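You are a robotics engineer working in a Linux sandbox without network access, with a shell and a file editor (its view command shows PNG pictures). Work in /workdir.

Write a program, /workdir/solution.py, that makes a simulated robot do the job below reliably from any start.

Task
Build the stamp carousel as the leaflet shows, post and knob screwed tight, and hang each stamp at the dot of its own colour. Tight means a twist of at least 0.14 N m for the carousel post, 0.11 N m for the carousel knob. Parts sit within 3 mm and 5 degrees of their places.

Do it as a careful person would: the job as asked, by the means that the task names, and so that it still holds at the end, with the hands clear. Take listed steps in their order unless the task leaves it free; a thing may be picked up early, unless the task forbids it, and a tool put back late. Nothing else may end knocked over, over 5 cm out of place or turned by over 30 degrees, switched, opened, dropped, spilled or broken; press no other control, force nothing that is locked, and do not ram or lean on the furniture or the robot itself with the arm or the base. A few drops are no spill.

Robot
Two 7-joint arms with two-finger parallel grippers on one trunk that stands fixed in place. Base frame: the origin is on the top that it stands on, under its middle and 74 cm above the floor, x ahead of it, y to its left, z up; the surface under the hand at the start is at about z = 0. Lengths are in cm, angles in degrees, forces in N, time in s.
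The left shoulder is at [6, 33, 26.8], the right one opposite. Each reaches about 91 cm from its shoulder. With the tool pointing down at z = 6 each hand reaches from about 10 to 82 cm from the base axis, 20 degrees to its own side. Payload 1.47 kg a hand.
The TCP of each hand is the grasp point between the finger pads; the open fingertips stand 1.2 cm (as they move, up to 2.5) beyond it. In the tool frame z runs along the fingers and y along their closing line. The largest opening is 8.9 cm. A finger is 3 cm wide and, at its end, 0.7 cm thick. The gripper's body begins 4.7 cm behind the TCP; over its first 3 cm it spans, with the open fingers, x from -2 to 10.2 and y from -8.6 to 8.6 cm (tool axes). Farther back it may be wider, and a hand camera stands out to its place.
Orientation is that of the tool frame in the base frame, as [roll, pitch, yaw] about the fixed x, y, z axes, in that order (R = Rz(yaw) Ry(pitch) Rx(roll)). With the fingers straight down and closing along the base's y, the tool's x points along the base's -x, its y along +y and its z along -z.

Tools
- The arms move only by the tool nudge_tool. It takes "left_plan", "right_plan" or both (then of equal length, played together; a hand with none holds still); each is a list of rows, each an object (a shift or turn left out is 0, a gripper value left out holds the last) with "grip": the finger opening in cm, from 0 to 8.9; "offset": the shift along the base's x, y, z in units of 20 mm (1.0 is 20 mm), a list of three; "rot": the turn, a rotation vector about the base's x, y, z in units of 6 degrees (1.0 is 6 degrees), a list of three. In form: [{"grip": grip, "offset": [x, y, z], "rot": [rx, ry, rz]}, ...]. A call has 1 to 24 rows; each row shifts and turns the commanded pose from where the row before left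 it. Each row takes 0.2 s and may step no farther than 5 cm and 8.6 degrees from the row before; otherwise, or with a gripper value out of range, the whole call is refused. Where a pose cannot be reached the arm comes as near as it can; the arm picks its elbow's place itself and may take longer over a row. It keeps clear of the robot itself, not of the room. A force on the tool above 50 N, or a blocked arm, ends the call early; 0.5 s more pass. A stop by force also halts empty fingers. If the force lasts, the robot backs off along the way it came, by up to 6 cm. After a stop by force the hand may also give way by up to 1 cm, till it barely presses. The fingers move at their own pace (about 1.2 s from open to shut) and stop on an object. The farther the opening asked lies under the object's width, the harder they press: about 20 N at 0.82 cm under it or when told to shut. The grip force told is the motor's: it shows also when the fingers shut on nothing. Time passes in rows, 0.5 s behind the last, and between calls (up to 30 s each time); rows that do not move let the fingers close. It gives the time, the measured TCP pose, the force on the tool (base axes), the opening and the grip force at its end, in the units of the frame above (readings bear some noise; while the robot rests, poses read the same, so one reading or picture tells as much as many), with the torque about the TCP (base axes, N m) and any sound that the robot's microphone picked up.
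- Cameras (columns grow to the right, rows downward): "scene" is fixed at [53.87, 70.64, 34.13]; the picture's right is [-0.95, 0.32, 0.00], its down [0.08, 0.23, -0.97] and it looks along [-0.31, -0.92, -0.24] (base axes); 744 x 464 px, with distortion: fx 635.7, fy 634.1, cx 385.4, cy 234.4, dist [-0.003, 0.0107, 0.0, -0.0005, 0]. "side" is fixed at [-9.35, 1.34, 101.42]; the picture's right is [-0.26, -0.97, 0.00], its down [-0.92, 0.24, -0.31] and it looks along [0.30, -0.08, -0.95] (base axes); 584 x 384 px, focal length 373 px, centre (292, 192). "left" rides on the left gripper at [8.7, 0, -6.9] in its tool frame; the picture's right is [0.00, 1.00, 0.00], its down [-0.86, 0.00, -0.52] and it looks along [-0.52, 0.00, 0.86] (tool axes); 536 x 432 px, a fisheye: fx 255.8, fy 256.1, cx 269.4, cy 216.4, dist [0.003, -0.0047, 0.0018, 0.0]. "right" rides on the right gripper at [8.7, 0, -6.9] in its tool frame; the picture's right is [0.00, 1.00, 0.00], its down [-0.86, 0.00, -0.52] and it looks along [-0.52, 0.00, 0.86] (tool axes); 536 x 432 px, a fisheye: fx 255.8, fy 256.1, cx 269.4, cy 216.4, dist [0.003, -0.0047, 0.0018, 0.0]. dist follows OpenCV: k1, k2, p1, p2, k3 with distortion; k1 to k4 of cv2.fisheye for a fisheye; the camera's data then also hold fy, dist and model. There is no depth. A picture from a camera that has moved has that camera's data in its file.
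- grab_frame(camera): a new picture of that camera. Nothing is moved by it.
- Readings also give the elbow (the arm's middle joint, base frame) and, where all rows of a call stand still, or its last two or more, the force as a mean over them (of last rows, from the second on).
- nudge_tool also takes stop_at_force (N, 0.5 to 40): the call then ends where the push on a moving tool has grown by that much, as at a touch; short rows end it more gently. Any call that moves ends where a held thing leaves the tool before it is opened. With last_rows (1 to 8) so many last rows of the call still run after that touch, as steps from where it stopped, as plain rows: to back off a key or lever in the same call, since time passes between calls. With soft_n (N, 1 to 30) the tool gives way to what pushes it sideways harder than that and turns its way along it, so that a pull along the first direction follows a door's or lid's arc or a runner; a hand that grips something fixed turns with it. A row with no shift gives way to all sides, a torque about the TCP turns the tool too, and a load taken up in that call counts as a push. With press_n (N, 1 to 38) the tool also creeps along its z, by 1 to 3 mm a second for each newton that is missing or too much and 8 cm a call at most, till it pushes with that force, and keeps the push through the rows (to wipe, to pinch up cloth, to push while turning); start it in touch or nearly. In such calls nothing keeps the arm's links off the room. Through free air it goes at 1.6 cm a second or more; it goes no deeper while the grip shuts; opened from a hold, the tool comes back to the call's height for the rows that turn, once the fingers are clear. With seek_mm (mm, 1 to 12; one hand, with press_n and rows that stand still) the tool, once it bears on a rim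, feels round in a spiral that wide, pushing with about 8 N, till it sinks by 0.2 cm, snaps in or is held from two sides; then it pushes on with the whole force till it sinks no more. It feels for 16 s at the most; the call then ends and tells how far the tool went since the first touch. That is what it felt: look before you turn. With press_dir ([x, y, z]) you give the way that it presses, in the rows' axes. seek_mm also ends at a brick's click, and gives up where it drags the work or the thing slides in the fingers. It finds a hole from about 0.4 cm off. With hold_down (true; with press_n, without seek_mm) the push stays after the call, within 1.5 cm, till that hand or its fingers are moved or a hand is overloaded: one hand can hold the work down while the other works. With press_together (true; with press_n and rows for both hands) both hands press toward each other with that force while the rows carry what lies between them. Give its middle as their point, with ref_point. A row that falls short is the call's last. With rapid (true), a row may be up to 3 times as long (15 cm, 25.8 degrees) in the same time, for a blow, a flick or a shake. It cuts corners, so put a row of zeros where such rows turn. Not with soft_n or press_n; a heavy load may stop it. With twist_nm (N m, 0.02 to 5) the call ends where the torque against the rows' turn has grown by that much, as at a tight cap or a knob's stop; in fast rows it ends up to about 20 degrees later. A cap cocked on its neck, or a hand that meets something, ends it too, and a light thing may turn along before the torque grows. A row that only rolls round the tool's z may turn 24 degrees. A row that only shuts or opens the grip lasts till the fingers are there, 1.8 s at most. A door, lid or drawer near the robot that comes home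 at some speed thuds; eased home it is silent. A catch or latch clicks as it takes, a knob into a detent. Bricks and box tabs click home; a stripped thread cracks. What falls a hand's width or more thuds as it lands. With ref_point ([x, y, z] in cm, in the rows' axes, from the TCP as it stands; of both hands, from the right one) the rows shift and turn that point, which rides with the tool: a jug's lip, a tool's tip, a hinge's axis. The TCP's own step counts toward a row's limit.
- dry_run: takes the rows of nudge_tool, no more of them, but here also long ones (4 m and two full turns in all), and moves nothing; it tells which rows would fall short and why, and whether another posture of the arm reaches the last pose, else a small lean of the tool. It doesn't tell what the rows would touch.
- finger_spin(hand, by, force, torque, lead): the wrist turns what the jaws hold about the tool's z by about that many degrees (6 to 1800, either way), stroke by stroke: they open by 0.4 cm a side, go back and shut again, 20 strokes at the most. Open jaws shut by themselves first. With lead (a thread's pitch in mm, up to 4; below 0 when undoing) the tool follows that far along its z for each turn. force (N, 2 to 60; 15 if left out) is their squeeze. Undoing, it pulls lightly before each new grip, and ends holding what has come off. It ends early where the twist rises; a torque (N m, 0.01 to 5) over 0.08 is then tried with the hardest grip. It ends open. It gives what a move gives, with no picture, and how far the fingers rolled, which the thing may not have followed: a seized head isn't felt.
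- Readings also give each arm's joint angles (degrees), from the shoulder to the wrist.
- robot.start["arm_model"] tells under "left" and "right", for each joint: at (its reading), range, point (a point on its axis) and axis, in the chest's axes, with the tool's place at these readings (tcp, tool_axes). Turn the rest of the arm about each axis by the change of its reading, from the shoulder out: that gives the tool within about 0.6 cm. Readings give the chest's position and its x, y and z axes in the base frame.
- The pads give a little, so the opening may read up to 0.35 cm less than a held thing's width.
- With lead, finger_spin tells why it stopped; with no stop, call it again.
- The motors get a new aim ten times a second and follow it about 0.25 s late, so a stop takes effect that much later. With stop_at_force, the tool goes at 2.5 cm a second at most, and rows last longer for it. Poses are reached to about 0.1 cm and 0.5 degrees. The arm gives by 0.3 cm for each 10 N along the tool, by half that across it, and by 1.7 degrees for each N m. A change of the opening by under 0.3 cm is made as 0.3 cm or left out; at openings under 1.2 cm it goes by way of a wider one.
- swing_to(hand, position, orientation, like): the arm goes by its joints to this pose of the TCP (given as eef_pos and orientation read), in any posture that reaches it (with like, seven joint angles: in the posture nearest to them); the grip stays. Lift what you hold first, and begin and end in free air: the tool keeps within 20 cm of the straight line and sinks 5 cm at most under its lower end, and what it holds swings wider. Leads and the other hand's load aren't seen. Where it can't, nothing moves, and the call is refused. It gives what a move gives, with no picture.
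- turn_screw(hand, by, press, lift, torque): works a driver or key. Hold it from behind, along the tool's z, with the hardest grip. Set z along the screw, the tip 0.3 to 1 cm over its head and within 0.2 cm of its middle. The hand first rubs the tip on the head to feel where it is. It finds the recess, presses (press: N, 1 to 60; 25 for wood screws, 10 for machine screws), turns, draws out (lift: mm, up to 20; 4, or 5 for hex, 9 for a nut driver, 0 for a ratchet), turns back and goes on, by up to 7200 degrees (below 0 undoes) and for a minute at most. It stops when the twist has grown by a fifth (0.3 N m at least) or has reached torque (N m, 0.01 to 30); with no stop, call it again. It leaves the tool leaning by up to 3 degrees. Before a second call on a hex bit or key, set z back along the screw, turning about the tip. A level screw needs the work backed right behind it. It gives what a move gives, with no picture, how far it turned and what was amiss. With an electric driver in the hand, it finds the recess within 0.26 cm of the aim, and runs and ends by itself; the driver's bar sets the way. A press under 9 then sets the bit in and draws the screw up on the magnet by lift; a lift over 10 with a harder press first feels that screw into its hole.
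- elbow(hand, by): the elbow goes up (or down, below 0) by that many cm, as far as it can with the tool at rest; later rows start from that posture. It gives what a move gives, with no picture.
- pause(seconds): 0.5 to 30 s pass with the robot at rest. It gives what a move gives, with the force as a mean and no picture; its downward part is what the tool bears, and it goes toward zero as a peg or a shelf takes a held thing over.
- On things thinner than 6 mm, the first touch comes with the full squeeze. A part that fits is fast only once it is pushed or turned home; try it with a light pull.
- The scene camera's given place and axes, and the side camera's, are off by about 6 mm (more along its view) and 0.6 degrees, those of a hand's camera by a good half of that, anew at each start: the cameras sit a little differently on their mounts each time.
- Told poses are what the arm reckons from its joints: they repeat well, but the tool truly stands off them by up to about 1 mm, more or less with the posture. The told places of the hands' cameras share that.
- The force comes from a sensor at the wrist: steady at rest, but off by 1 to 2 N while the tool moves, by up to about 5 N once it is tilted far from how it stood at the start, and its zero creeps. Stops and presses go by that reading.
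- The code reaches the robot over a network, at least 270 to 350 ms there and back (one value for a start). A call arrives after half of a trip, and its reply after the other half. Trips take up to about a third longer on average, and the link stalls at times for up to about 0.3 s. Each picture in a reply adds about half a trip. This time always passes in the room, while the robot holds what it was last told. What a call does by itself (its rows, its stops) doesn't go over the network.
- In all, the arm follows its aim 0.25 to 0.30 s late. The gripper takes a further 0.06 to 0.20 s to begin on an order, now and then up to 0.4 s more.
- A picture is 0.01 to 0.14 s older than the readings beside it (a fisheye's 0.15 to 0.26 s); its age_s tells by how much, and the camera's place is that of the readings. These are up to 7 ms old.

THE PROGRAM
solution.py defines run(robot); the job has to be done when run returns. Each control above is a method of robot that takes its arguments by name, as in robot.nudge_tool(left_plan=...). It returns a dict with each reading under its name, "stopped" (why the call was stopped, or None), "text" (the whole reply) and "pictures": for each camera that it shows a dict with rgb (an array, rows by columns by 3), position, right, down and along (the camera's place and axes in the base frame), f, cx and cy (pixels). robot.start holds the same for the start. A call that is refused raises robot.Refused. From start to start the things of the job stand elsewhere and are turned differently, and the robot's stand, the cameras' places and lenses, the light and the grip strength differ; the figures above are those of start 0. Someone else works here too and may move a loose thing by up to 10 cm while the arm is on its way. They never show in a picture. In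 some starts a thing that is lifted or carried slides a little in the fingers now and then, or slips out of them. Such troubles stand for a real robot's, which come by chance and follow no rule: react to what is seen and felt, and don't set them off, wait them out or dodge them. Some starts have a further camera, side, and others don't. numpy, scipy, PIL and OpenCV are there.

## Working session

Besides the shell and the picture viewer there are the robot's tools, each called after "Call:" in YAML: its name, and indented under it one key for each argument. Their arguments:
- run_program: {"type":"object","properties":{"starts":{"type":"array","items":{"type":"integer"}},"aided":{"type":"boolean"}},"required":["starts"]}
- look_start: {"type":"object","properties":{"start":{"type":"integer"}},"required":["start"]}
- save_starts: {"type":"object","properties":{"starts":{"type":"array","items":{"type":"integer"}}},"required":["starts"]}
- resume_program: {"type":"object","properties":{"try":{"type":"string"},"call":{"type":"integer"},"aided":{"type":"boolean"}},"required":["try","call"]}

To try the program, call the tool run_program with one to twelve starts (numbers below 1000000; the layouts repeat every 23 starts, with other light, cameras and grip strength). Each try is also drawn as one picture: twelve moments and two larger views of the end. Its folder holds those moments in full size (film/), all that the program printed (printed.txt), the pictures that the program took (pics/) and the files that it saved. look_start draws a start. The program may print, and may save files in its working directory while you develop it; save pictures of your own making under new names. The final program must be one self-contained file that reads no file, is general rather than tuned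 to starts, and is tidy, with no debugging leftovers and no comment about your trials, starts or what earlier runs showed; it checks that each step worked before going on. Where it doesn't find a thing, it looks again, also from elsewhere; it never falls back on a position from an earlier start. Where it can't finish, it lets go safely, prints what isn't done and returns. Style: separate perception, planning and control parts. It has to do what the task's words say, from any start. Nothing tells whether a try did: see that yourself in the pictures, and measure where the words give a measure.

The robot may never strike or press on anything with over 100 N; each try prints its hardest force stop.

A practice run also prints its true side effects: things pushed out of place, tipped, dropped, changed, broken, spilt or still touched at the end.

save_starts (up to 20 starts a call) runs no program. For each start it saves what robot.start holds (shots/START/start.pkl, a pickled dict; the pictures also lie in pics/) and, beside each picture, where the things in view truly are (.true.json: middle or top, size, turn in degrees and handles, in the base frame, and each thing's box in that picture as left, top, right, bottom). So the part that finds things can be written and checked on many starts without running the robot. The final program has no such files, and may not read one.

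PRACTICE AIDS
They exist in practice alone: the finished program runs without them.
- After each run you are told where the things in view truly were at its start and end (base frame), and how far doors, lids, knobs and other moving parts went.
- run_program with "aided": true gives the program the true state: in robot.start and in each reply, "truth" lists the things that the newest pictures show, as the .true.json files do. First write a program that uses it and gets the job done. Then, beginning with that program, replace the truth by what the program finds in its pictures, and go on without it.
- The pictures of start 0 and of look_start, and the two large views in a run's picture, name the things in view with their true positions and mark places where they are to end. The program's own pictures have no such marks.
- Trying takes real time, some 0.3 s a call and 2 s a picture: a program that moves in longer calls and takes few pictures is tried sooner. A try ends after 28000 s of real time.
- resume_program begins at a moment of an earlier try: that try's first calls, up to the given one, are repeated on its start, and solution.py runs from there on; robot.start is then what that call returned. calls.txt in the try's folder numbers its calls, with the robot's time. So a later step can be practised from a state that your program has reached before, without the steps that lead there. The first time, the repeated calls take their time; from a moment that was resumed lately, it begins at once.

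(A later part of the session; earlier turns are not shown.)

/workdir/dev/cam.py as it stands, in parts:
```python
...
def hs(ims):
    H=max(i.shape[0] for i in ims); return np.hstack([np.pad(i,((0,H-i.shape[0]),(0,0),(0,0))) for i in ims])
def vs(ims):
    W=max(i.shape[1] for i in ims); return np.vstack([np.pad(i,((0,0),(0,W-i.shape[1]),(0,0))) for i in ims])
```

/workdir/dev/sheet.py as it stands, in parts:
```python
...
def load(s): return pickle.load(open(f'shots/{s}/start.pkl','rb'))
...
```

```bash
cd /workdir && ls && wc -l src/* dev/*.py && cat src/00_head.py src/12_robot.py
```

```text
dev
pics
runs
shots
solution.py
src
start0
v
   96 src/00_head.py
   44 src/12_robot.py
   82 src/50_kin.py
  177 src/52_world.py
    1 dev/am.py
    8 dev/build.py
   37 dev/cal1.py
   66 dev/cam.py
   32 dev/carve.py
   30 dev/ctl.py
   14 dev/e.py
   42 dev/exp1.py
   24 dev/kin.py
   11 dev/kin0.py
   16 dev/map.py
   28 dev/ovl.py
    8 dev/sheet.py
   10 dev/sheet2.py
  468 dev/sol.py
 1194 total
"""Builds the stamp carousel as its leaflet shows.

Lengths are in cm, angles in degrees and forces in N, all in the base frame
unless a name says otherwise. The file has five parts: the shapes of the kit
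and the robot, perception, planning, control, and the job itself.
"""
import itertools
from dataclasses import dataclass, field, replace

import cv2
import numpy as np
from scipy import ndimage
from scipy.optimize import least_squares, linear_sum_assignment
from scipy.spatial.transform import Rotation

UP = np.array([0.0, 0.0, 1.0])


class Trouble(Exception):
    """A step did not work out; the message says what was seen or felt."""


def unit(v):
    v = np.asarray(v, float)
    return v / np.maximum(np.linalg.norm(v, axis=-1, keepdims=True), 1e-12)


def norm(v):
    return np.linalg.norm(v, axis=-1)


def turn(axis, angle):
    return Rotation.from_rotvec(unit(axis) * angle, degrees=True).as_matrix()


def rotvec(rot):
    return Rotation.from_matrix(rot).as_rotvec(degrees=True)


def heading(angle):
    a = np.radians(angle)
    return np.stack([np.cos(a), np.sin(a), np.zeros_like(a)], -1)


def azimuth(v):
    return float(np.degrees(np.arctan2(v[1], v[0])))


def wrap(angle, period=360.0):
    return (angle + period / 2) % period - period / 2


def angle_between(a, b):
    return float(np.degrees(np.arccos(np.clip(unit(a) @ unit(b), -1, 1))))


@dataclass(frozen=True)
class Pose:
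    """A rigid frame: its origin and its axes (the columns of rot)."""
    pos: np.ndarray
    rot: np.ndarray = field(default_factory=lambda: np.eye(3))

    @staticmethod
    def upright(x, y, z=0.0, yaw=0.0):
        return Pose(np.array([x, y, z], float), turn(UP, yaw))

    def __matmul__(self, other):
        return Pose(self.pos + self.rot @ other.pos, self.rot @ other.rot)

    def __call__(self, points):
        return np.asarray(points, float) @ self.rot.T + self.pos

    def inverse(self):
        return Pose(-self.rot.T @ self.pos, self.rot.T)

    def shifted(self, by):
        return Pose(self.pos + by, self.rot)

    def turned(self, rot, about):
        return Pose(about + rot @ (self.pos - about), rot @ self.rot)

    def toward(self, other, share):
        step = Rotation.from_rotvec(rotvec(other.rot @ self.rot.T) * share, degrees=True)
        return Pose(self.pos + share * (other.pos - self.pos), step.as_matrix() @ self.rot)

    @property
    def axis(self):
        return self.rot[:, 2]

    @property
    def yaw(self):
        return azimuth(self.rot[:, 0])

    @property
    def tilt(self):
        return angle_between(self.axis, UP)
# Capsules round the links of the left arm, from its shoulder with all joints
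# at zero: link, two ends, radius. The right arm is its mirror image.
LINK_CAPSULES = [
    (0, (0, 0, -25), (0, 0, -11), 4.8), (1, (0, 0, -10), (0, 3, -1), 4.9),
    (2, (0, -7, 0), (0, -7, 11.5), 4.9), (2, (0, -3.5, 11.5), (0, 0, 11.5), 4.8),
    (2, (0, 0, 15), (0, 0, 19), 4.8), (3, (1, 0, 22), (5.25, -2.5, 29.3), 4.7),
    (4, (5.25, 7, 29.3), (-2.5, 7, 38.5), 4.7), (4, (-2.5, 3.5, 38.5), (-2.5, 0, 38.5), 4.7),
    (4, (-2.5, 0, 42), (-2.5, 0, 49), 4.7), (5, (-2.5, 1, 51), (-2.5, 6, 62), 3.9),
    (6, (-2.5, 5, 63.5), (-2.5, -2, 63.5), 4.3), (6, (-6.3, 0, 63.5), (-10.1, 0, 63.5), 4.3),
    (6, (-10.1, 0, 67), (-10.1, 0, 70.5), 4.4)]
MAST_CAPSULES = [((0, 0, 1), (0, 0, 6), 4.9), ((5.3, 0, 10.5), (-7, 0, 10.5), 3.0),
                 ((0, 0, 11), (-19, 0, 85), 2.3)]
HEADROOM = 75.0
TOOL_DOWN = np.diag([-1.0, 1.0, -1.0])
CAMERA_AT = np.array([8.7, 0.0, -6.9])
CAMERA_LEAN = 31.0
WIDE_OPEN = 8.9


def beads(a, b, radius, spacing=3.0):
    """Spheres (x, y, z, radius) that fill a capsule."""
    count = int(np.ceil(norm(np.subtract(b, a)) / spacing)) + 1
    return np.column_stack([np.linspace(a, b, count), np.full(count, radius)])


def fingertip(gap):
    """How far the fingertips stand beyond the TCP at this opening."""
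    return np.sqrt(5.5 ** 2 - (gap / 2 - 0.9) ** 2) - 3.0


def hand_spheres(gap):
    """Spheres round the gripper and its camera, in the tool frame."""
    tip, half = fingertip(gap), gap / 2
    side = [(x, half + 0.4, tip - back, 0.5) for x in (-1.1, 0, 1.1) for back in (0.5, 1.6, 2.8)]
    side += [(x, half + 1.2, tip - 4.6, 1.0) for x in (-0.7, 0.7)]
    side += [(0, half + 2.7, tip - 6.1, 1.0), (0, 4.7 + 0.34 * gap, -4.5 - 0.25 * gap, 1.0),
             (0, 3.1, -6.8, 2.3), (0, 2.4, -10, 2.9), (0, 1.5, -13.3, 3.6)]
    middle = [(0, 0, -6.8, 2.3), (0, 0, -10, 2.9), (-4.4, 0, -9.8, 2.1), (-4.4, 0, -11.4, 2.1),
              (9.2, 0, -8.5, 2.1), (6.8, 0, -10.4, 1.0), (4.8, 0, -11.9, 1.0)]
    return np.vstack([side, np.multiply(side, (1, -1, 1, 1)), middle])


def placed(spheres, pose):
    return np.column_stack([pose(spheres[:, :3]), spheres[:, 3]])
```

```bash
cd /workdir && cat src/50_kin.py src/52_world.py dev/build.py dev/exp1.py dev/e.py dev/cam.py
```

```text
# =============================================================================
# Planning
# =============================================================================

class Chain:
    """Kinematics of one arm; every method works on many postures at once."""

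    def __init__(self, model, chest):
        points, axes = np.array(model["point"], float), unit(model["axis"])
        tcp, tool = np.array(model["tcp"], float), np.array(model["tool_axes"], float)
        for i, reading in enumerate(model["at"]):
            back = turn(axes[i], -reading)
            points[i + 1:] = (points[i + 1:] - points[i]) @ back.T + points[i]
            axes[i + 1:] = axes[i + 1:] @ back.T
            tcp, tool = back @ (tcp - points[i]) + points[i], tool @ back.T
        self.points, self.axes, self.tcp = points + chest, axes, tcp + chest
        self.tool = Rotation.from_matrix(tool.T).as_matrix()
        self.low, self.high = np.array(model["range"], float).T
        self.shoulder = self.points[0]
        self._skew = np.array([np.cross(np.eye(3), axis) for axis in axes])
        mirror = np.array([1, np.sign(self.shoulder[1]), 1])
        parts = [(link, beads(self.shoulder + mirror * a, self.shoulder + mirror * b, radius))
                 for link, a, b, radius in LINK_CAPSULES]
        self.sphere_link = np.concatenate([[link] * len(s) for link, s in parts])
        self.spheres = np.vstack([s for _, s in parts])

    def _links(self, q):
        q = np.radians(np.atleast_2d(q))
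        rot, pos = np.empty((len(q), 8, 3, 3)), np.zeros((len(q), 8, 3))
        rot[:, 0] = np.eye(3)
        for i, k in enumerate(self._skew):
            a = q[:, i, None, None]
            rot[:, i + 1] = rot[:, i] @ (np.eye(3) + np.sin(a) * k + (1 - np.cos(a)) * (k @ k))
            pos[:, i + 1] = pos[:, i] + (rot[:, i] - rot[:, i + 1]) @ self.points[i]
        return rot, pos

    def pose(self, q):
        rot, pos = self._links(q)
        return Pose(rot[0, 7] @ self.tcp + pos[0, 7], rot[0, 7] @ self.tool)

    def bodies(self, q, tool_spheres):
        """Centres of the links' spheres and of the tool's spheres."""
        rot, pos = self._links(q)
        link = self.sphere_link
        arm = np.einsum("nkij,kj->nki", rot[:, link], self.spheres[:, :3]) + pos[:, link]
        local = tool_spheres[:, :3] @ self.tool.T + self.tcp
        return arm, local @ rot[:, 7].transpose(0, 2, 1) + pos[:, 7, None]

    def solve(self, q, pos, rot, rounds=24):
        """Postures near q that put the tool at (pos, rot), and which of them truly do."""
        q, lever = np.array(np.atleast_2d(q), float), 20.0
        for left in range(rounds, -1, -1):
            link_rot, link_pos = self._links(q)
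            tcp = link_rot[:, 7] @ self.tcp + link_pos[:, 7]
            off = rot @ (link_rot[:, 7] @ self.tool).transpose(0, 2, 1)
            twist = Rotation.from_matrix(off).as_rotvec()
            error = np.hstack([pos - tcp, lever * twist])
            if left == 0 or norm(error).max() < 0.01:
                break
            axes = np.einsum("nkij,kj->nki", link_rot[:, :7], self.axes)
            pivots = np.einsum("nkij,kj->nki", link_rot[:, :7], self.points) + link_pos[:, :7]
            jac = np.concatenate([np.cross(axes, tcp[:, None] - pivots), lever * axes], 2)
            gram = jac.transpose(0, 2, 1) @ jac + 0.5 * np.eye(6)
            step = (jac @ np.linalg.solve(gram, error[..., None]))[..., 0]
            step *= np.minimum(1, 0.6 / np.abs(step).max(1, keepdims=True).clip(1e-9))
            q = wrap(q + np.degrees(step))
        return q, norm(error) < 0.05

    def slack(self, q):
        """Degrees between each posture and the nearest end of a joint's range."""
        return np.minimum(q - self.low, self.high - q).min(-1)

    def seeds(self, target, count, rng):
        """Varied elbow-up postures that face the target."""
        sign = self.axes[0, 2]
        bearing = azimuth(target - self.shoulder)
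        swivel = rng.uniform(-110, 110, count)
        flipped = rng.random(count) < 0.3
        return wrap(np.column_stack([
            sign * bearing + swivel, rng.uniform(-45, 45, count), -swivel,
            rng.uniform(70, 160, count), np.where(flipped, 180, 0) + rng.uniform(-50, 50, count),
            np.where(flipped, -1, 1) * rng.uniform(15, 80, count), rng.uniform(-180, 180, count)]))
class Obstacles:
    """Distances from points to the room and to the things that stand in it."""

    def __init__(self, room, cylinders, spheres):
        self.room = room
        self.cylinders = np.reshape(cylinders, (-1, 5))
        self.spheres = np.vstack([spheres] + [beads(*capsule, 2.0) for capsule in MAST_CAPSULES])

    def to_room(self, points):
        return self.room.distance(points)

    def to_robot(self, points):
        return sphere_distance(points, self.spheres)

    def to_things(self, points):
        """The table and the parts, each a stack of upright cylinders (x, y, low, high, radius)."""
        distance = points[..., 2].copy()
        near = distance < 32.0
        if len(self.cylinders) and near.any():
            p, c = points[near][:, None], self.cylinders
            out = np.hypot(p[..., 0] - c[:, 0], p[..., 1] - c[:, 1]) - c[:, 4]
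            over = np.maximum(c[:, 2] - p[..., 2], p[..., 2] - c[:, 3])
            each = np.hypot(out.clip(0), over.clip(0)) + np.maximum(out, over).clip(None, 0)
            distance[near] = np.minimum(distance[near], each.min(1))
        return distance


def sphere_distance(points, spheres):
    """Distance from each point to the nearest of the spheres."""
    squared = (points ** 2).sum(-1)[..., None] - 2 * points @ spheres[:, :3].T + (spheres[:, :3] ** 2).sum(1)
    return (np.sqrt(squared.clip(0)) - spheres[:, 3]).min(-1)


class Planner:
    """Finds postures and ways for one arm among given obstacles.

    All clearances are counted beyond the margins below, so zero is just acceptable.
    """
    ROOM_MARGIN = 1.5
    ROBOT_MARGIN = 0.8
    THING_MARGIN = 0.3
    JOINT_MARGIN = 7.0

    def __init__(self, chain, obstacles, tool_spheres, rng):
        self.chain, self.obstacles, self.tool, self.rng = chain, obstacles, tool_spheres, rng

    def _outer_clearance(self, centres, radii, table):
        things = self.obstacles.to_things(centres) - radii - self.THING_MARGIN
        if not table:
            things = np.where(things + radii + self.THING_MARGIN < centres[..., 2], things, np.inf)
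        return np.minimum.reduce([
            things, self.obstacles.to_room(centres) - radii - self.ROOM_MARGIN,
            self.obstacles.to_robot(centres) - radii - self.ROBOT_MARGIN]).min(-1)

    def tool_clearance(self, poses):
        """Clearance of the hand alone, which needs no posture."""
        centres = np.array([pose(self.tool[:, :3]) for pose in poses])
        column = self.chain.spheres[self.chain.sphere_link == 0]
        own = (sphere_distance(centres, column) - self.tool[:, 3]).min(-1) - self.ROBOT_MARGIN
        return np.minimum(own, self._outer_clearance(centres, self.tool[:, 3], table=False))

    def clearance(self, q, table=True):
        """Clearance of whole postures; table=False lets the hand come down to the table."""
        link, radii = self.chain.sphere_link, self.chain.spheres[:, 3]
        arm, tool = self.chain.bodies(q, self.tool)
        moving = link >= 2
        result = np.minimum(self._outer_clearance(arm[:, moving], radii[moving], True),
                            self._outer_clearance(tool, self.tool[:, 3], table))
        for near, far, far_radii in ((link <= 4, tool, self.tool[:, 3]),
                                     (link <= 2, arm[:, link >= 5], radii[link >= 5])):
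            a = arm[:, near]
            squared = ((a ** 2).sum(-1)[:, :, None] + (far ** 2).sum(-1)[:, None]
                       - 2 * a @ far.transpose(0, 2, 1))
            apart = np.sqrt(squared.clip(0)) - radii[near, None] - far_radii
            result = np.minimum(result, apart.min((1, 2)) - self.ROBOT_MARGIN)
        return result

    def postures(self, poses, now, count=40):
        """Postures for poses[0] from which the tool can go straight on through the other poses.

        Returns (cost, posture) pairs, the best first.
        """
        q = np.vstack([now, self.chain.seeds(poses[0].pos, count, self.rng)])
        first, good = self.chain.solve(q, poses[0].pos, poses[0].rot)
        first = first[good & (self.chain.slack(first) > self.JOINT_MARGIN)]
        q, room, slack = first, np.full(len(first), 5.0), self.chain.slack(first)
        strain = np.zeros(len(first))
        for pose, length in walk(poses):
            if not len(q):
                return []
            before = q
            q, good = self.chain.solve(q, pose.pos, pose.rot, rounds=6)
            room = np.minimum(room, self.clearance(q, table=False))
            slack = np.minimum(slack, self.chain.slack(q))
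            strain = np.maximum(strain, np.abs(q - before).max(1) / max(length, 1.0))
            good &= (room > 0) & (slack > self.JOINT_MARGIN) & (strain < 9.0)
            first, q, room, slack, strain = (a[good] for a in (first, q, room, slack, strain))
        if not len(q):
            return []
        elbow = self.chain.bodies(first, self.tool)[0][:, self.chain.sphere_link >= 2]
        radii = self.chain.spheres[self.chain.sphere_link >= 2, 3]
        elbow_room = (np.minimum(self.obstacles.to_room(elbow), self.obstacles.to_robot(elbow)) - radii).min(1)
        cost = (joint_distance(first, now) / 150 + (6 - elbow_room).clip(0) / 2 + (25 - slack).clip(0) / 12
                + (2 - room).clip(0) / 2 + strain / 6 + (np.abs(first[:, 1]) - 55).clip(0) / 20
                + (np.abs(first[:, 4]) - 80).clip(0) / 60)
        return [(cost[i], first[i]) for i in np.argsort(cost)]

    def _leg_is_clear(self, a, b, least):
        """Whether a swing keeps its distance; near its ends it needs no more than they have."""
        count = int(joint_distance(a, b) / 2.0) + 3
        q = np.linspace(a, b, count)
        clear = self.clearance(q)
        travelled = np.linspace(0, joint_distance(a, b), count)
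        wanted = np.minimum.reduce([np.full(count, least), clear[0] - 0.2 + travelled / 12,
                                    clear[-1] - 0.2 + travelled[::-1] / 12])
        return bool((clear >= wanted).all())

    def _raised(self, q, by):
        pose = self.chain.pose(q)
        higher, good = self.chain.solve(q, pose.pos + by * UP, pose.rot)
        fits = good[0] and self.chain.slack(higher[0]) > 2 and self.clearance(higher)[0] > 0.5
        return higher[0] if fits else q

    def way(self, start, goal, least=1.5):
        """Postures to swing through from start to goal, or None."""
        for rise in (0, 6, 12, 20):
            route = [start, self._raised(start, rise), self._raised(goal, rise), goal]
            if all(self._leg_is_clear(a, b, least) for a, b in zip(route, route[1:])):
                return self._shortened(route, least)
        trees = [[[start]], [[goal]]]
        low = np.maximum(self.chain.low + 5, np.minimum(start, goal) - 50)
        high = np.minimum(self.chain.high - 5, np.maximum(start, goal) + 50)
        samples = self.rng.uniform(low, high, (600, 7))
        for sample in samples[self.clearance(samples) > least + 1][:250]:
            joined = []
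            for tree in trees:
                branch = min(tree, key=lambda branch: joint_distance(branch[-1], sample))
                reach = min(1.0, 70.0 / joint_distance(branch[-1], sample))
                for q in (sample, branch[-1] + reach / 2 * (sample - branch[-1])):
                    if self.clearance(q)[0] > least and self._leg_is_clear(branch[-1], q, least):
                        tree.append(branch + [q])
                        joined += [tree[-1]] if q is sample else []
                        break
            if len(joined) == 2:
                return self._shortened(joined[0] + joined[1][-2::-1], least)
        return None

    def _shortened(self, route, least):
        result, i = [], 0
        while i < len(route) - 1:
            i = next(j for j in range(len(route) - 1, i, -1)
                     if j == i + 1 or self._leg_is_clear(route[i], route[j], least))
            result.append(route[i])
        return result


def joint_distance(a, b):
    return norm((a - b) * np.array([1.0, 1.0, 0.8, 0.9, 0.6, 0.6, 0.3]))


def pose_distance(a, b):
    """Length of a straight move, with six degrees counted as one centimetre."""
    return max(norm(a.pos - b.pos), norm(rotvec(a.rot @ b.rot.T)) / 6)


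def walk(poses, spacing=2.5):
    """Closely spaced poses along straight moves, each with the length of its step."""
    yield poses[0], 0.0
    for a, b in zip(poses, poses[1:]):
        count = max(1, int(np.ceil(pose_distance(a, b) / spacing)))
        for i in range(1, count + 1):
            yield a.toward(b, i / count), pose_distance(a, b) / count


def tool_rotation(camera_side, lean=0.0):
    """Fingers down with the camera toward that azimuth; a positive lean lifts the camera."""
    return turn(UP, camera_side - 180) @ turn((0, 1, 0), lean) @ TOOL_DOWN
import sys,glob
upto=[a for a in sys.argv[1:] if a.isdigit()]
extra=[a for a in sys.argv[1:] if not a.isdigit()]
parts=[f for f in sorted(glob.glob('/workdir/src/[0-9]*.py')) if not upto or int(f.split('/')[-1][:2])<=int(upto[0])]
text='\n\n'.join(open(f).read().rstrip()+'\n' for f in parts+extra)
compile(text,'solution.py','exec')
open('/workdir/solution.py','w').write(text); open('/workdir/dev/sol.py','w').write(text)
print(len(text.splitlines()),'lines')
import pickle
class FixedRoom:
    def distance(self,p):
        leaf=np.maximum((54.7-p[...,0])*.866+p[...,2]*.5,p[...,2]-28)
        return np.minimum.reduce([p[...,1]+53,73-p[...,0],HEADROOM-p[...,2],leaf])
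class X:
    def __init__(s,robot,h='right'):
        s.r=robot; s.st=robot.start; s.h=h; s.rng=np.random.default_rng(0); s.log=[]
        s.K={k:Chain(AM[k],np.array(s.st['chest position'])) for k in('left','right')}
        s.cmd=s.pose(); s.cyl=[(49.4,-5.8,0,19.3,1.2),(25,-15,0,7,28)]; s.load=np.zeros((0,4))
    def pose(s): return Pose(np.array(s.st[s.h+'_eef_pos']),Rotation.from_euler('xyz',s.st[s.h+'_orientation'],degrees=True).as_matrix())
    def q(s,h=None): return np.array(s.st[(h or s.h)+'_joint angles'])
    def show(s,tag):
        t=s.st;h=s.h; e=s.pose()
        print(tag,'t',t['clock'],t[h+'_eef_pos'],'err',(e.pos-s.cmd.pos).round(2),rotvec(e.rot@s.cmd.rot.T).round(1),'F',t[h+'_contact_force'],'M',t[h+'_moment'],'gap',t[h+'_finger_gap'],t[h+'_finger_force'],s.q().round(),t['stopped'] or '',{k:v for k,v in t.items() if not k.startswith(('left_','right_','chest','clock','text','stopped','pictures','truth','right joints','left joints'))} or '')
    def planner(s,cyl=None):
        o='left' if s.h=='right' else 'right'; a,t=s.K[o].bodies(s.q(o),hand_spheres(8.9))
        sp=np.vstack([np.c_[a[0],s.K[o].spheres[:,3]],np.c_[t[0],hand_spheres(8.9)[:,3]]])
        return Planner(s.K[s.h],Obstacles(FixedRoom(),s.cyl if cyl is None else cyl,sp),np.vstack([hand_spheres(s.st[s.h+'_finger_gap']),s.load]),s.rng)
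    def swing(s,q):
        p=s.K[s.h].pose(q); s.st=s.r.swing_to(hand=s.h,position=p.pos.tolist(),orientation=Rotation.from_matrix(p.rot).as_euler('xyz',degrees=True).tolist(),like=q.tolist()); s.cmd=p; s.show('swing')
    def goto(s,*poses):
        P=s.planner([]).postures(list(poses),s.q())
        for c,q in P[:5]:
            w=s.planner().way(s.q(),q)
            if w: break
        for q in w: s.swing(q)
    def line(s,goal,step=2.,grip=None,tag='line',**kw):
        d=goal.pos-s.cmd.pos; w=rotvec(goal.rot@s.cmd.rot.T); n=int(min(24,max(1,np.ceil(norm(d)/step),np.ceil(norm(w)/6))))
        row={'offset':(d/n/2).tolist(),'rot':(w/n/6).tolist()}
        if grip is not None: row['grip']=grip
        s.st=s.r.nudge_tool(**{s.h+'_plan':[row]*n},**kw); s.cmd=goal; s.show(tag)
        if s.st['stopped'] or 'press_n' in kw: s.cmd=s.pose()
    def fine(s,goal,n=2):
        for _ in range(n):
            e=s.pose(); s.line(Pose(s.cmd.pos+goal.pos-e.pos,goal.rot@e.rot.T@s.cmd.rot),tag='fine'); e=s.pose(); print('    left',(e.pos-goal.pos).round(2),rotvec(e.rot@goal.rot.T).round(1))
    def grip(s,g): s.st=s.r.nudge_tool(**{s.h+'_plan':[{'grip':g}]}); s.show('grip')
    def pause(s,t=.5): s.st=s.r.pause(seconds=t); s.show('pause')
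    def shot(s,tag,cams=None):
        s.log.append((tag,s.st,[s.r.grab_frame(camera=c)['pictures'][c] for c in (cams or [s.h])])); pickle.dump(s.log,open('log.pkl','wb'))
    def view(s,pt,d,side,lean):
        R=tool_rotation(side,lean); return Pose(np.array(pt)-R@np.array([-.515,0,.857])*d-R@CAMERA_AT,R)
def run(robot):
    L=X(robot,'left'); L.goto(Pose(np.array([35,35,30.]),tool_rotation(150)))
    x=X(robot); x.st=L.st
    x.goto(x.view([18,-11.3,1.5],15,20,-15)); x.shot('knob')
    x.goto(x.view([19,-4.3,3],14,-27,-15)); x.shot('teal')
    x.grip(3.5)
    top=Pose(np.array([49.4,-5.8,26.]),tool_rotation(90))
    x.goto(top); x.shot('post')
    x.fine(top,3)
    for s in (140,200,260):
        x.goto(Pose(top.pos,tool_rotation(s))); x.shot('post')
    x.goto(x.view([49.4,-5.8,12],22,180,-30)); x.shot('post')
    for s in (90,200):
        x.goto(Pose(np.array([36.2,-13.7,14]),tool_rotation(s))); x.shot('foot')
import numpy as np,cv2,json,pickle,glob
def rays(c,uv):
    uv=np.atleast_2d(np.asarray(uv,float))
    x=(uv[:,0]-c['cx'])/c['f']; y=(uv[:,1]-c['cy'])/c.get('fy',c['f'])
    m=c.get('model')
    if m=='fisheye':
        k=c['dist']; rd=np.hypot(x,y)+1e-12; th=rd.copy()
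        for _ in range(8):
            t2=th*th; th=rd/(1+t2*(k[0]+t2*(k[1]+t2*(k[2]+t2*k[3]))))
        d=np.stack([np.sin(th)*x/rd,np.sin(th)*y/rd,np.cos(th)],1)
    else:
        if m=='radial':
            p=cv2.undistortPoints(np.stack([x,y],1)[:,None],np.eye(3),np.array(c['dist'],float))[:,0]; x,y=p.T
        d=np.stack([x,y,np.ones_like(x)],1); d/=np.linalg.norm(d,axis=1)[:,None]
    return d@np.array([c['right'],c['down'],c['along']])
def proj(c,P):
    P=np.asarray(P,float); sh=P.shape[:-1]
    q=(P.reshape(-1,3)-np.array(c['position']))@np.array([c['right'],c['down'],c['along']]).T
    m=c.get('model')
    if m=='fisheye':
        k=c['dist']; r=np.hypot(q[:,0],q[:,1])+1e-12; th=np.arctan2(r,q[:,2]); t2=th*th
        s=th*(1+t2*(k[0]+t2*(k[1]+t2*(k[2]+t2*k[3]))))/r; x=q[:,0]*s; y=q[:,1]*s
    else:
        x=q[:,0]/q[:,2]; y=q[:,1]/q[:,2]
        if m=='radial':
            k1,k2,p1,p2,k3=c['dist']; r2=x*x+y*y; s=1+r2*(k1+r2*(k2+r2*k3))
            x,y=x*s+2*p1*x*y+p2*(r2+2*x*x),y*s+p1*(r2+2*y*y)+2*p2*x*y
    return np.stack([x*c['f']+c['cx'],y*c.get('fy',c['f'])+c['cy']],1).reshape(*sh,2)
def onz(c,uv,z=0):
    d=rays(c,uv); p=np.array(c['position']); return p+d*((z-p[2])/d[:,2])[:,None]
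def tri(cs,uvs):
    A=np.zeros((3,3)); b=np.zeros(3)
    for c,uv in zip(cs,uvs):
        d=rays(c,uv)[0]; M=np.eye(3)-np.outer(d,d); A+=M; b+=M@np.array(c['position'])
    return np.linalg.solve(A,b)
def start(s): return pickle.load(open(f'/workdir/shots/{s}/start.pkl','rb'))
def pic(path):
    c=json.load(open(path[:-4]+'.json')); c['rgb']=cv2.imread(path)[...,::-1].copy(); return c
def warp(c,o,ex,ey,w,h,res):
    u,v=np.meshgrid((np.arange(int(w*res))+.5)/res-w/2,(np.arange(int(h*res))+.5)/res-h/2)
    P=np.array(o,float)+u[...,None]*np.array(ex,float)+v[...,None]*np.array(ey,float)
    m=proj(c,P).astype(np.float32); return cv2.remap(c['rgb'],m[...,0],m[...,1],cv2.INTER_CUBIC)
def truth(s):
    T={}
    for f in glob.glob(f'/workdir/shots/{s}/pics/*.true.json'):
        for t in json.load(open(f))['things']: T[t['name']]=t
    return T
def fix(c,x):
    from scipy.spatial.transform import Rotation as Rot
    A=np.array([c['right'],c['down'],c['along']]); u,_,v=np.linalg.svd(A); A=u@v
    B=Rot.from_rotvec(x[3:6],degrees=True).as_matrix()@A
    d=dict(c); d['position']=np.array(c['position'])+np.array(x[:3])@A; d['right'],d['down'],d['along']=B; return d
def grid(c,o,ex,ey,w,h,res,gain=1.3,step=1.):
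    "rectified view, BGR, with ticks; ey is the picture's down"
    im=np.clip(warp(c,o,ex,ey,w,h,res)[...,::-1]*gain,0,255).astype(np.uint8).copy()
    for u in np.arange(-int(w/2/step),int(w/2/step)+1)*step:
        for v in np.arange(-int(h/2/step),int(h/2/step)+1)*step:
            cv2.circle(im,(int((u+w/2)*res),int((v+h/2)*res)),2 if u==0 or v==0 else 1,(255,255,0),-1)
    return im
def sideview(c,P,w,h,res,**k):
    d=np.array(P)-c['position']; d[2]=0; d/=np.linalg.norm(d)
    return grid(c,P,np.cross(d,[0,0,1]),[0,0,-1],w,h,res,**k)
def hs(ims):
    H=max(i.shape[0] for i in ims); return np.hstack([np.pad(i,((0,H-i.shape[0]),(0,0),(0,0))) for i in ims])
def vs(ims):
    W=max(i.shape[1] for i in ims); return np.vstack([np.pad(i,((0,0),(0,W-i.shape[1]),(0,0))) for i in ims])
```

```bash
cd /workdir && cat runs/006_start0/printed.txt | cut -c1-220 && python3 - <<'E'
import sys; sys.path.insert(0,'dev')
from cam import *
L=pickle.load(open('runs/006_start0/log.pkl','rb'))
for t,s,p in L: print(t,s['right_eef_pos'],s['right_orientation'],p[0]['position'])
ims=[p[0]['rgb'][...,::-1] for t,s,p in L]
ims+= [ims[0]*0]*(9-len(ims))
cv2.imwrite('v/a.png',vs([hs(ims[i:i+3]) for i in (0,3,6)]))
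print(pickle.load(open('dev/cal0.pkl','rb')))
E
```

```text
swing t 6.4 [34.93, 34.99, 30.01] err [-0.07 -0.01  0.01] [0.  0.  0.1] F [0.3, -0.2, 0.2] M [0.02, 0.04, 0.0] gap 8.89 0.1 [-16. -38.   9. 138.   6.  80. 140.]  
swing t 10.1 [18.53, -11.1, 7.5] err [-0.03 -0.01 -0.  ] [ 0.  -0.1  0.2] F [0.5, 0.0, 0.0] M [0.01, 0.08, -0.02] gap 8.89 0.1 [ 28. -18.  27. 160.  21.  51.  18.]  
swing t 12.7 [18.93, -4.26, 14.29] err [ 0.04 -0.01 -0.02] [-0.2 -0.1 -0.1] F [0.6, 0.1, -0.6] M [-0.01, 0.12, 0.0] gap 8.89 0.0 [ 25. -26.  31. 153.  33.  57.  60.]  
swing t 14.2 [18.88, -4.28, 8.3] err [-0.01 -0.03 -0.01] [-0.2 -0.1  0.1] F [0.4, 0.3, -0.2] M [-0.05, 0.06, 0.02] gap 8.89 0.1 [ 25. -15.  35. 157.  36.  43.  58.]  
grip t 16.6 [18.9, -4.3, 8.3] err [ 0.01 -0.05 -0.01] [-0.2 -0.1  0.1] F [0.2, 0.5, 0.0] M [-0.07, 0.03, 0.01] gap 3.53 0.0 [ 25. -15.  35. 157.  36.  43.  58.]  
swing t 20.0 [49.49, -5.8, 25.99] err [ 0.09  0.   -0.01] [ 0.   0.2 -0.2] F [0.2, 0.3, -0.4] M [-0.05, 0.03, 0.0] gap 3.53 0.0 [ 15.   8.  18. 103.  -2.  70. -56.]  
fine t 21.6 [49.33, -5.73, 25.94] err [ 0.02  0.07 -0.07] [-0.2 -0.1  0. ] F [0.2, 0.6, -0.3] M [-0.09, 0.04, 0.0] gap 3.53 0.2 [ 15.   7.  18. 104.  -3.  70. -56.]  
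    left [-0.07  0.07 -0.06] [-0.2 -0.3  0.2]
fine t 22.8 [49.41, -5.89, 26.11] err [ 0.03 -0.02  0.04] [-0.2  0.1  0.2] F [0.1, 0.2, -0.1] M [-0.04, 0.03, 0.0] gap 3.53 0.1 [ 15.   7.  18. 103.  -2.  70. -56.]  
    left [ 0.01 -0.09  0.11] [-0.   0.2  0.2]
fine t 24.0 [49.31, -5.79, 25.95] err [-0.06 -0.01 -0.01] [ 0.2  0.1 -0.1] F [0.3, 0.0, 0.0] M [-0.01, 0.07, 0.0] gap 3.53 0.1 [ 15.   7.  18. 104.  -2.  70. -56.]  
    left [-0.09  0.01 -0.05] [ 0.4 -0.  -0.3]
swing t 26.1 [49.42, -5.8, 25.99] err [ 0.02 -0.   -0.01] [ 0.2 -0.1 -0.2] F [0.1, 0.0, -0.6] M [-0.01, 0.03, 0.0] gap 3.53 0.1 [  12.    7.   21.  103.   -3.   70. -106.]  
swing t 28.9 [49.41, -5.85, 32.05] err [ 0.01 -0.05  0.05] [ 0.1 -0.2  0.1] F [0.6, 0.0, -0.2] M [-0.01, 0.1, 0.0] gap 3.53 0.0 [ -34.   21.   79.   93.  -21.   83. -153.]  
swing t 30.3 [49.4, -5.84, 26.01] err [-0.   -0.04  0.01] [-0.1 -0.  -0.1] F [0.1, 0.2, -0.1] M [-0.02, 0.03, 0.0] gap 3.53 0.0 [ -34.   23.   78.  102.  -23.   74. -151.]  
swing t 37.5 [49.4, -5.79, 26.0] err [0.   0.01 0.  ] [ 0.1 -0.  -0.1] F [0.3, -0.1, -0.3] M [0.01, 0.05, -0.01] gap 3.53 0.1 [  1.   8.  33. 103.  -5.  70. 136.]  
swing t 44.1 [41.17, -5.82, 20.98] err [ 0.02 -0.02 -0.06] [ 0.1 -0.  -0.1] F [0.0, -0.1, 0.0] M [0.02, 0.02, 0.0] gap 3.53 0.0 [  22.  -17.   22.  145.  -28.   32. -115.]  
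swing t 46.9 [36.2, -13.7, 13.93] err [ 0.    0.   -0.07] [ 0.2 -0.  -0.2] F [0.3, 0.1, -0.4] M [-0.02, 0.05, -0.01] gap 3.53 0.0 [ 24. -14.   8. 147.   3.  47. -60.]  
swing t 52.9 [36.24, -13.71, 13.97] err [ 0.04 -0.01 -0.03] [0.1 0.1 0.2] F [0.0, 0.2, -0.2] M [-0.03, 0.01, -0.01] gap 3.53 0.0 [-45. -48.  72. 143.  50.  67. 153.]  
knob [18.53, -11.1, 7.5] [-180.0, 14.9, 20.2] [28.19 -7.57 11.93]
teal [18.88, -4.28, 8.3] [179.9, 14.8, -26.9] [28.03 -8.92 12.75]
post [49.49, -5.8, 25.99] [-179.8, 0.0, 89.8] [49.54  2.95 32.85]
post [49.42, -5.8, 25.99] [179.8, -0.1, 139.8] [42.7  -0.16 32.87]
post [49.4, -5.84, 26.01] [-179.9, 0.0, -160.1] [41.16 -8.83 32.89]
post [49.4, -5.79, 26.0] [180.0, 0.1, -100.1] [ 47.84 -14.42  32.86]
post [41.17, -5.82, 20.98] [179.9, 30.0, 179.8] [30.09 -5.77 22.62]
foot [36.2, -13.7, 13.93] [180.0, -0.2, 89.8] [36.23 -4.95 20.85]
foot [36.24, -13.71, 13.97] [179.9, -0.1, -159.8] [ 28.06 -16.74  20.89]
{'left': array([  0.13647916,  -0.25337709,   0.54310456,  -0.12248304,
        -0.1412917 ,  -0.4464151 ,  42.73316839,   8.69481753,
       -83.29931013,   4.56571391,   0.32777796]), 'right': array([ 6.40332414e-03, -7.22855046e-02,  6.69725395e-02,  1.85668951e-01,
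        3.17411004e-01,  3.60645802e-01,  4.28001121e+01,  8.74521864e+00,
       -8.27508526e+01,  4.55019587e+00,  2.86702464e-01])}
```

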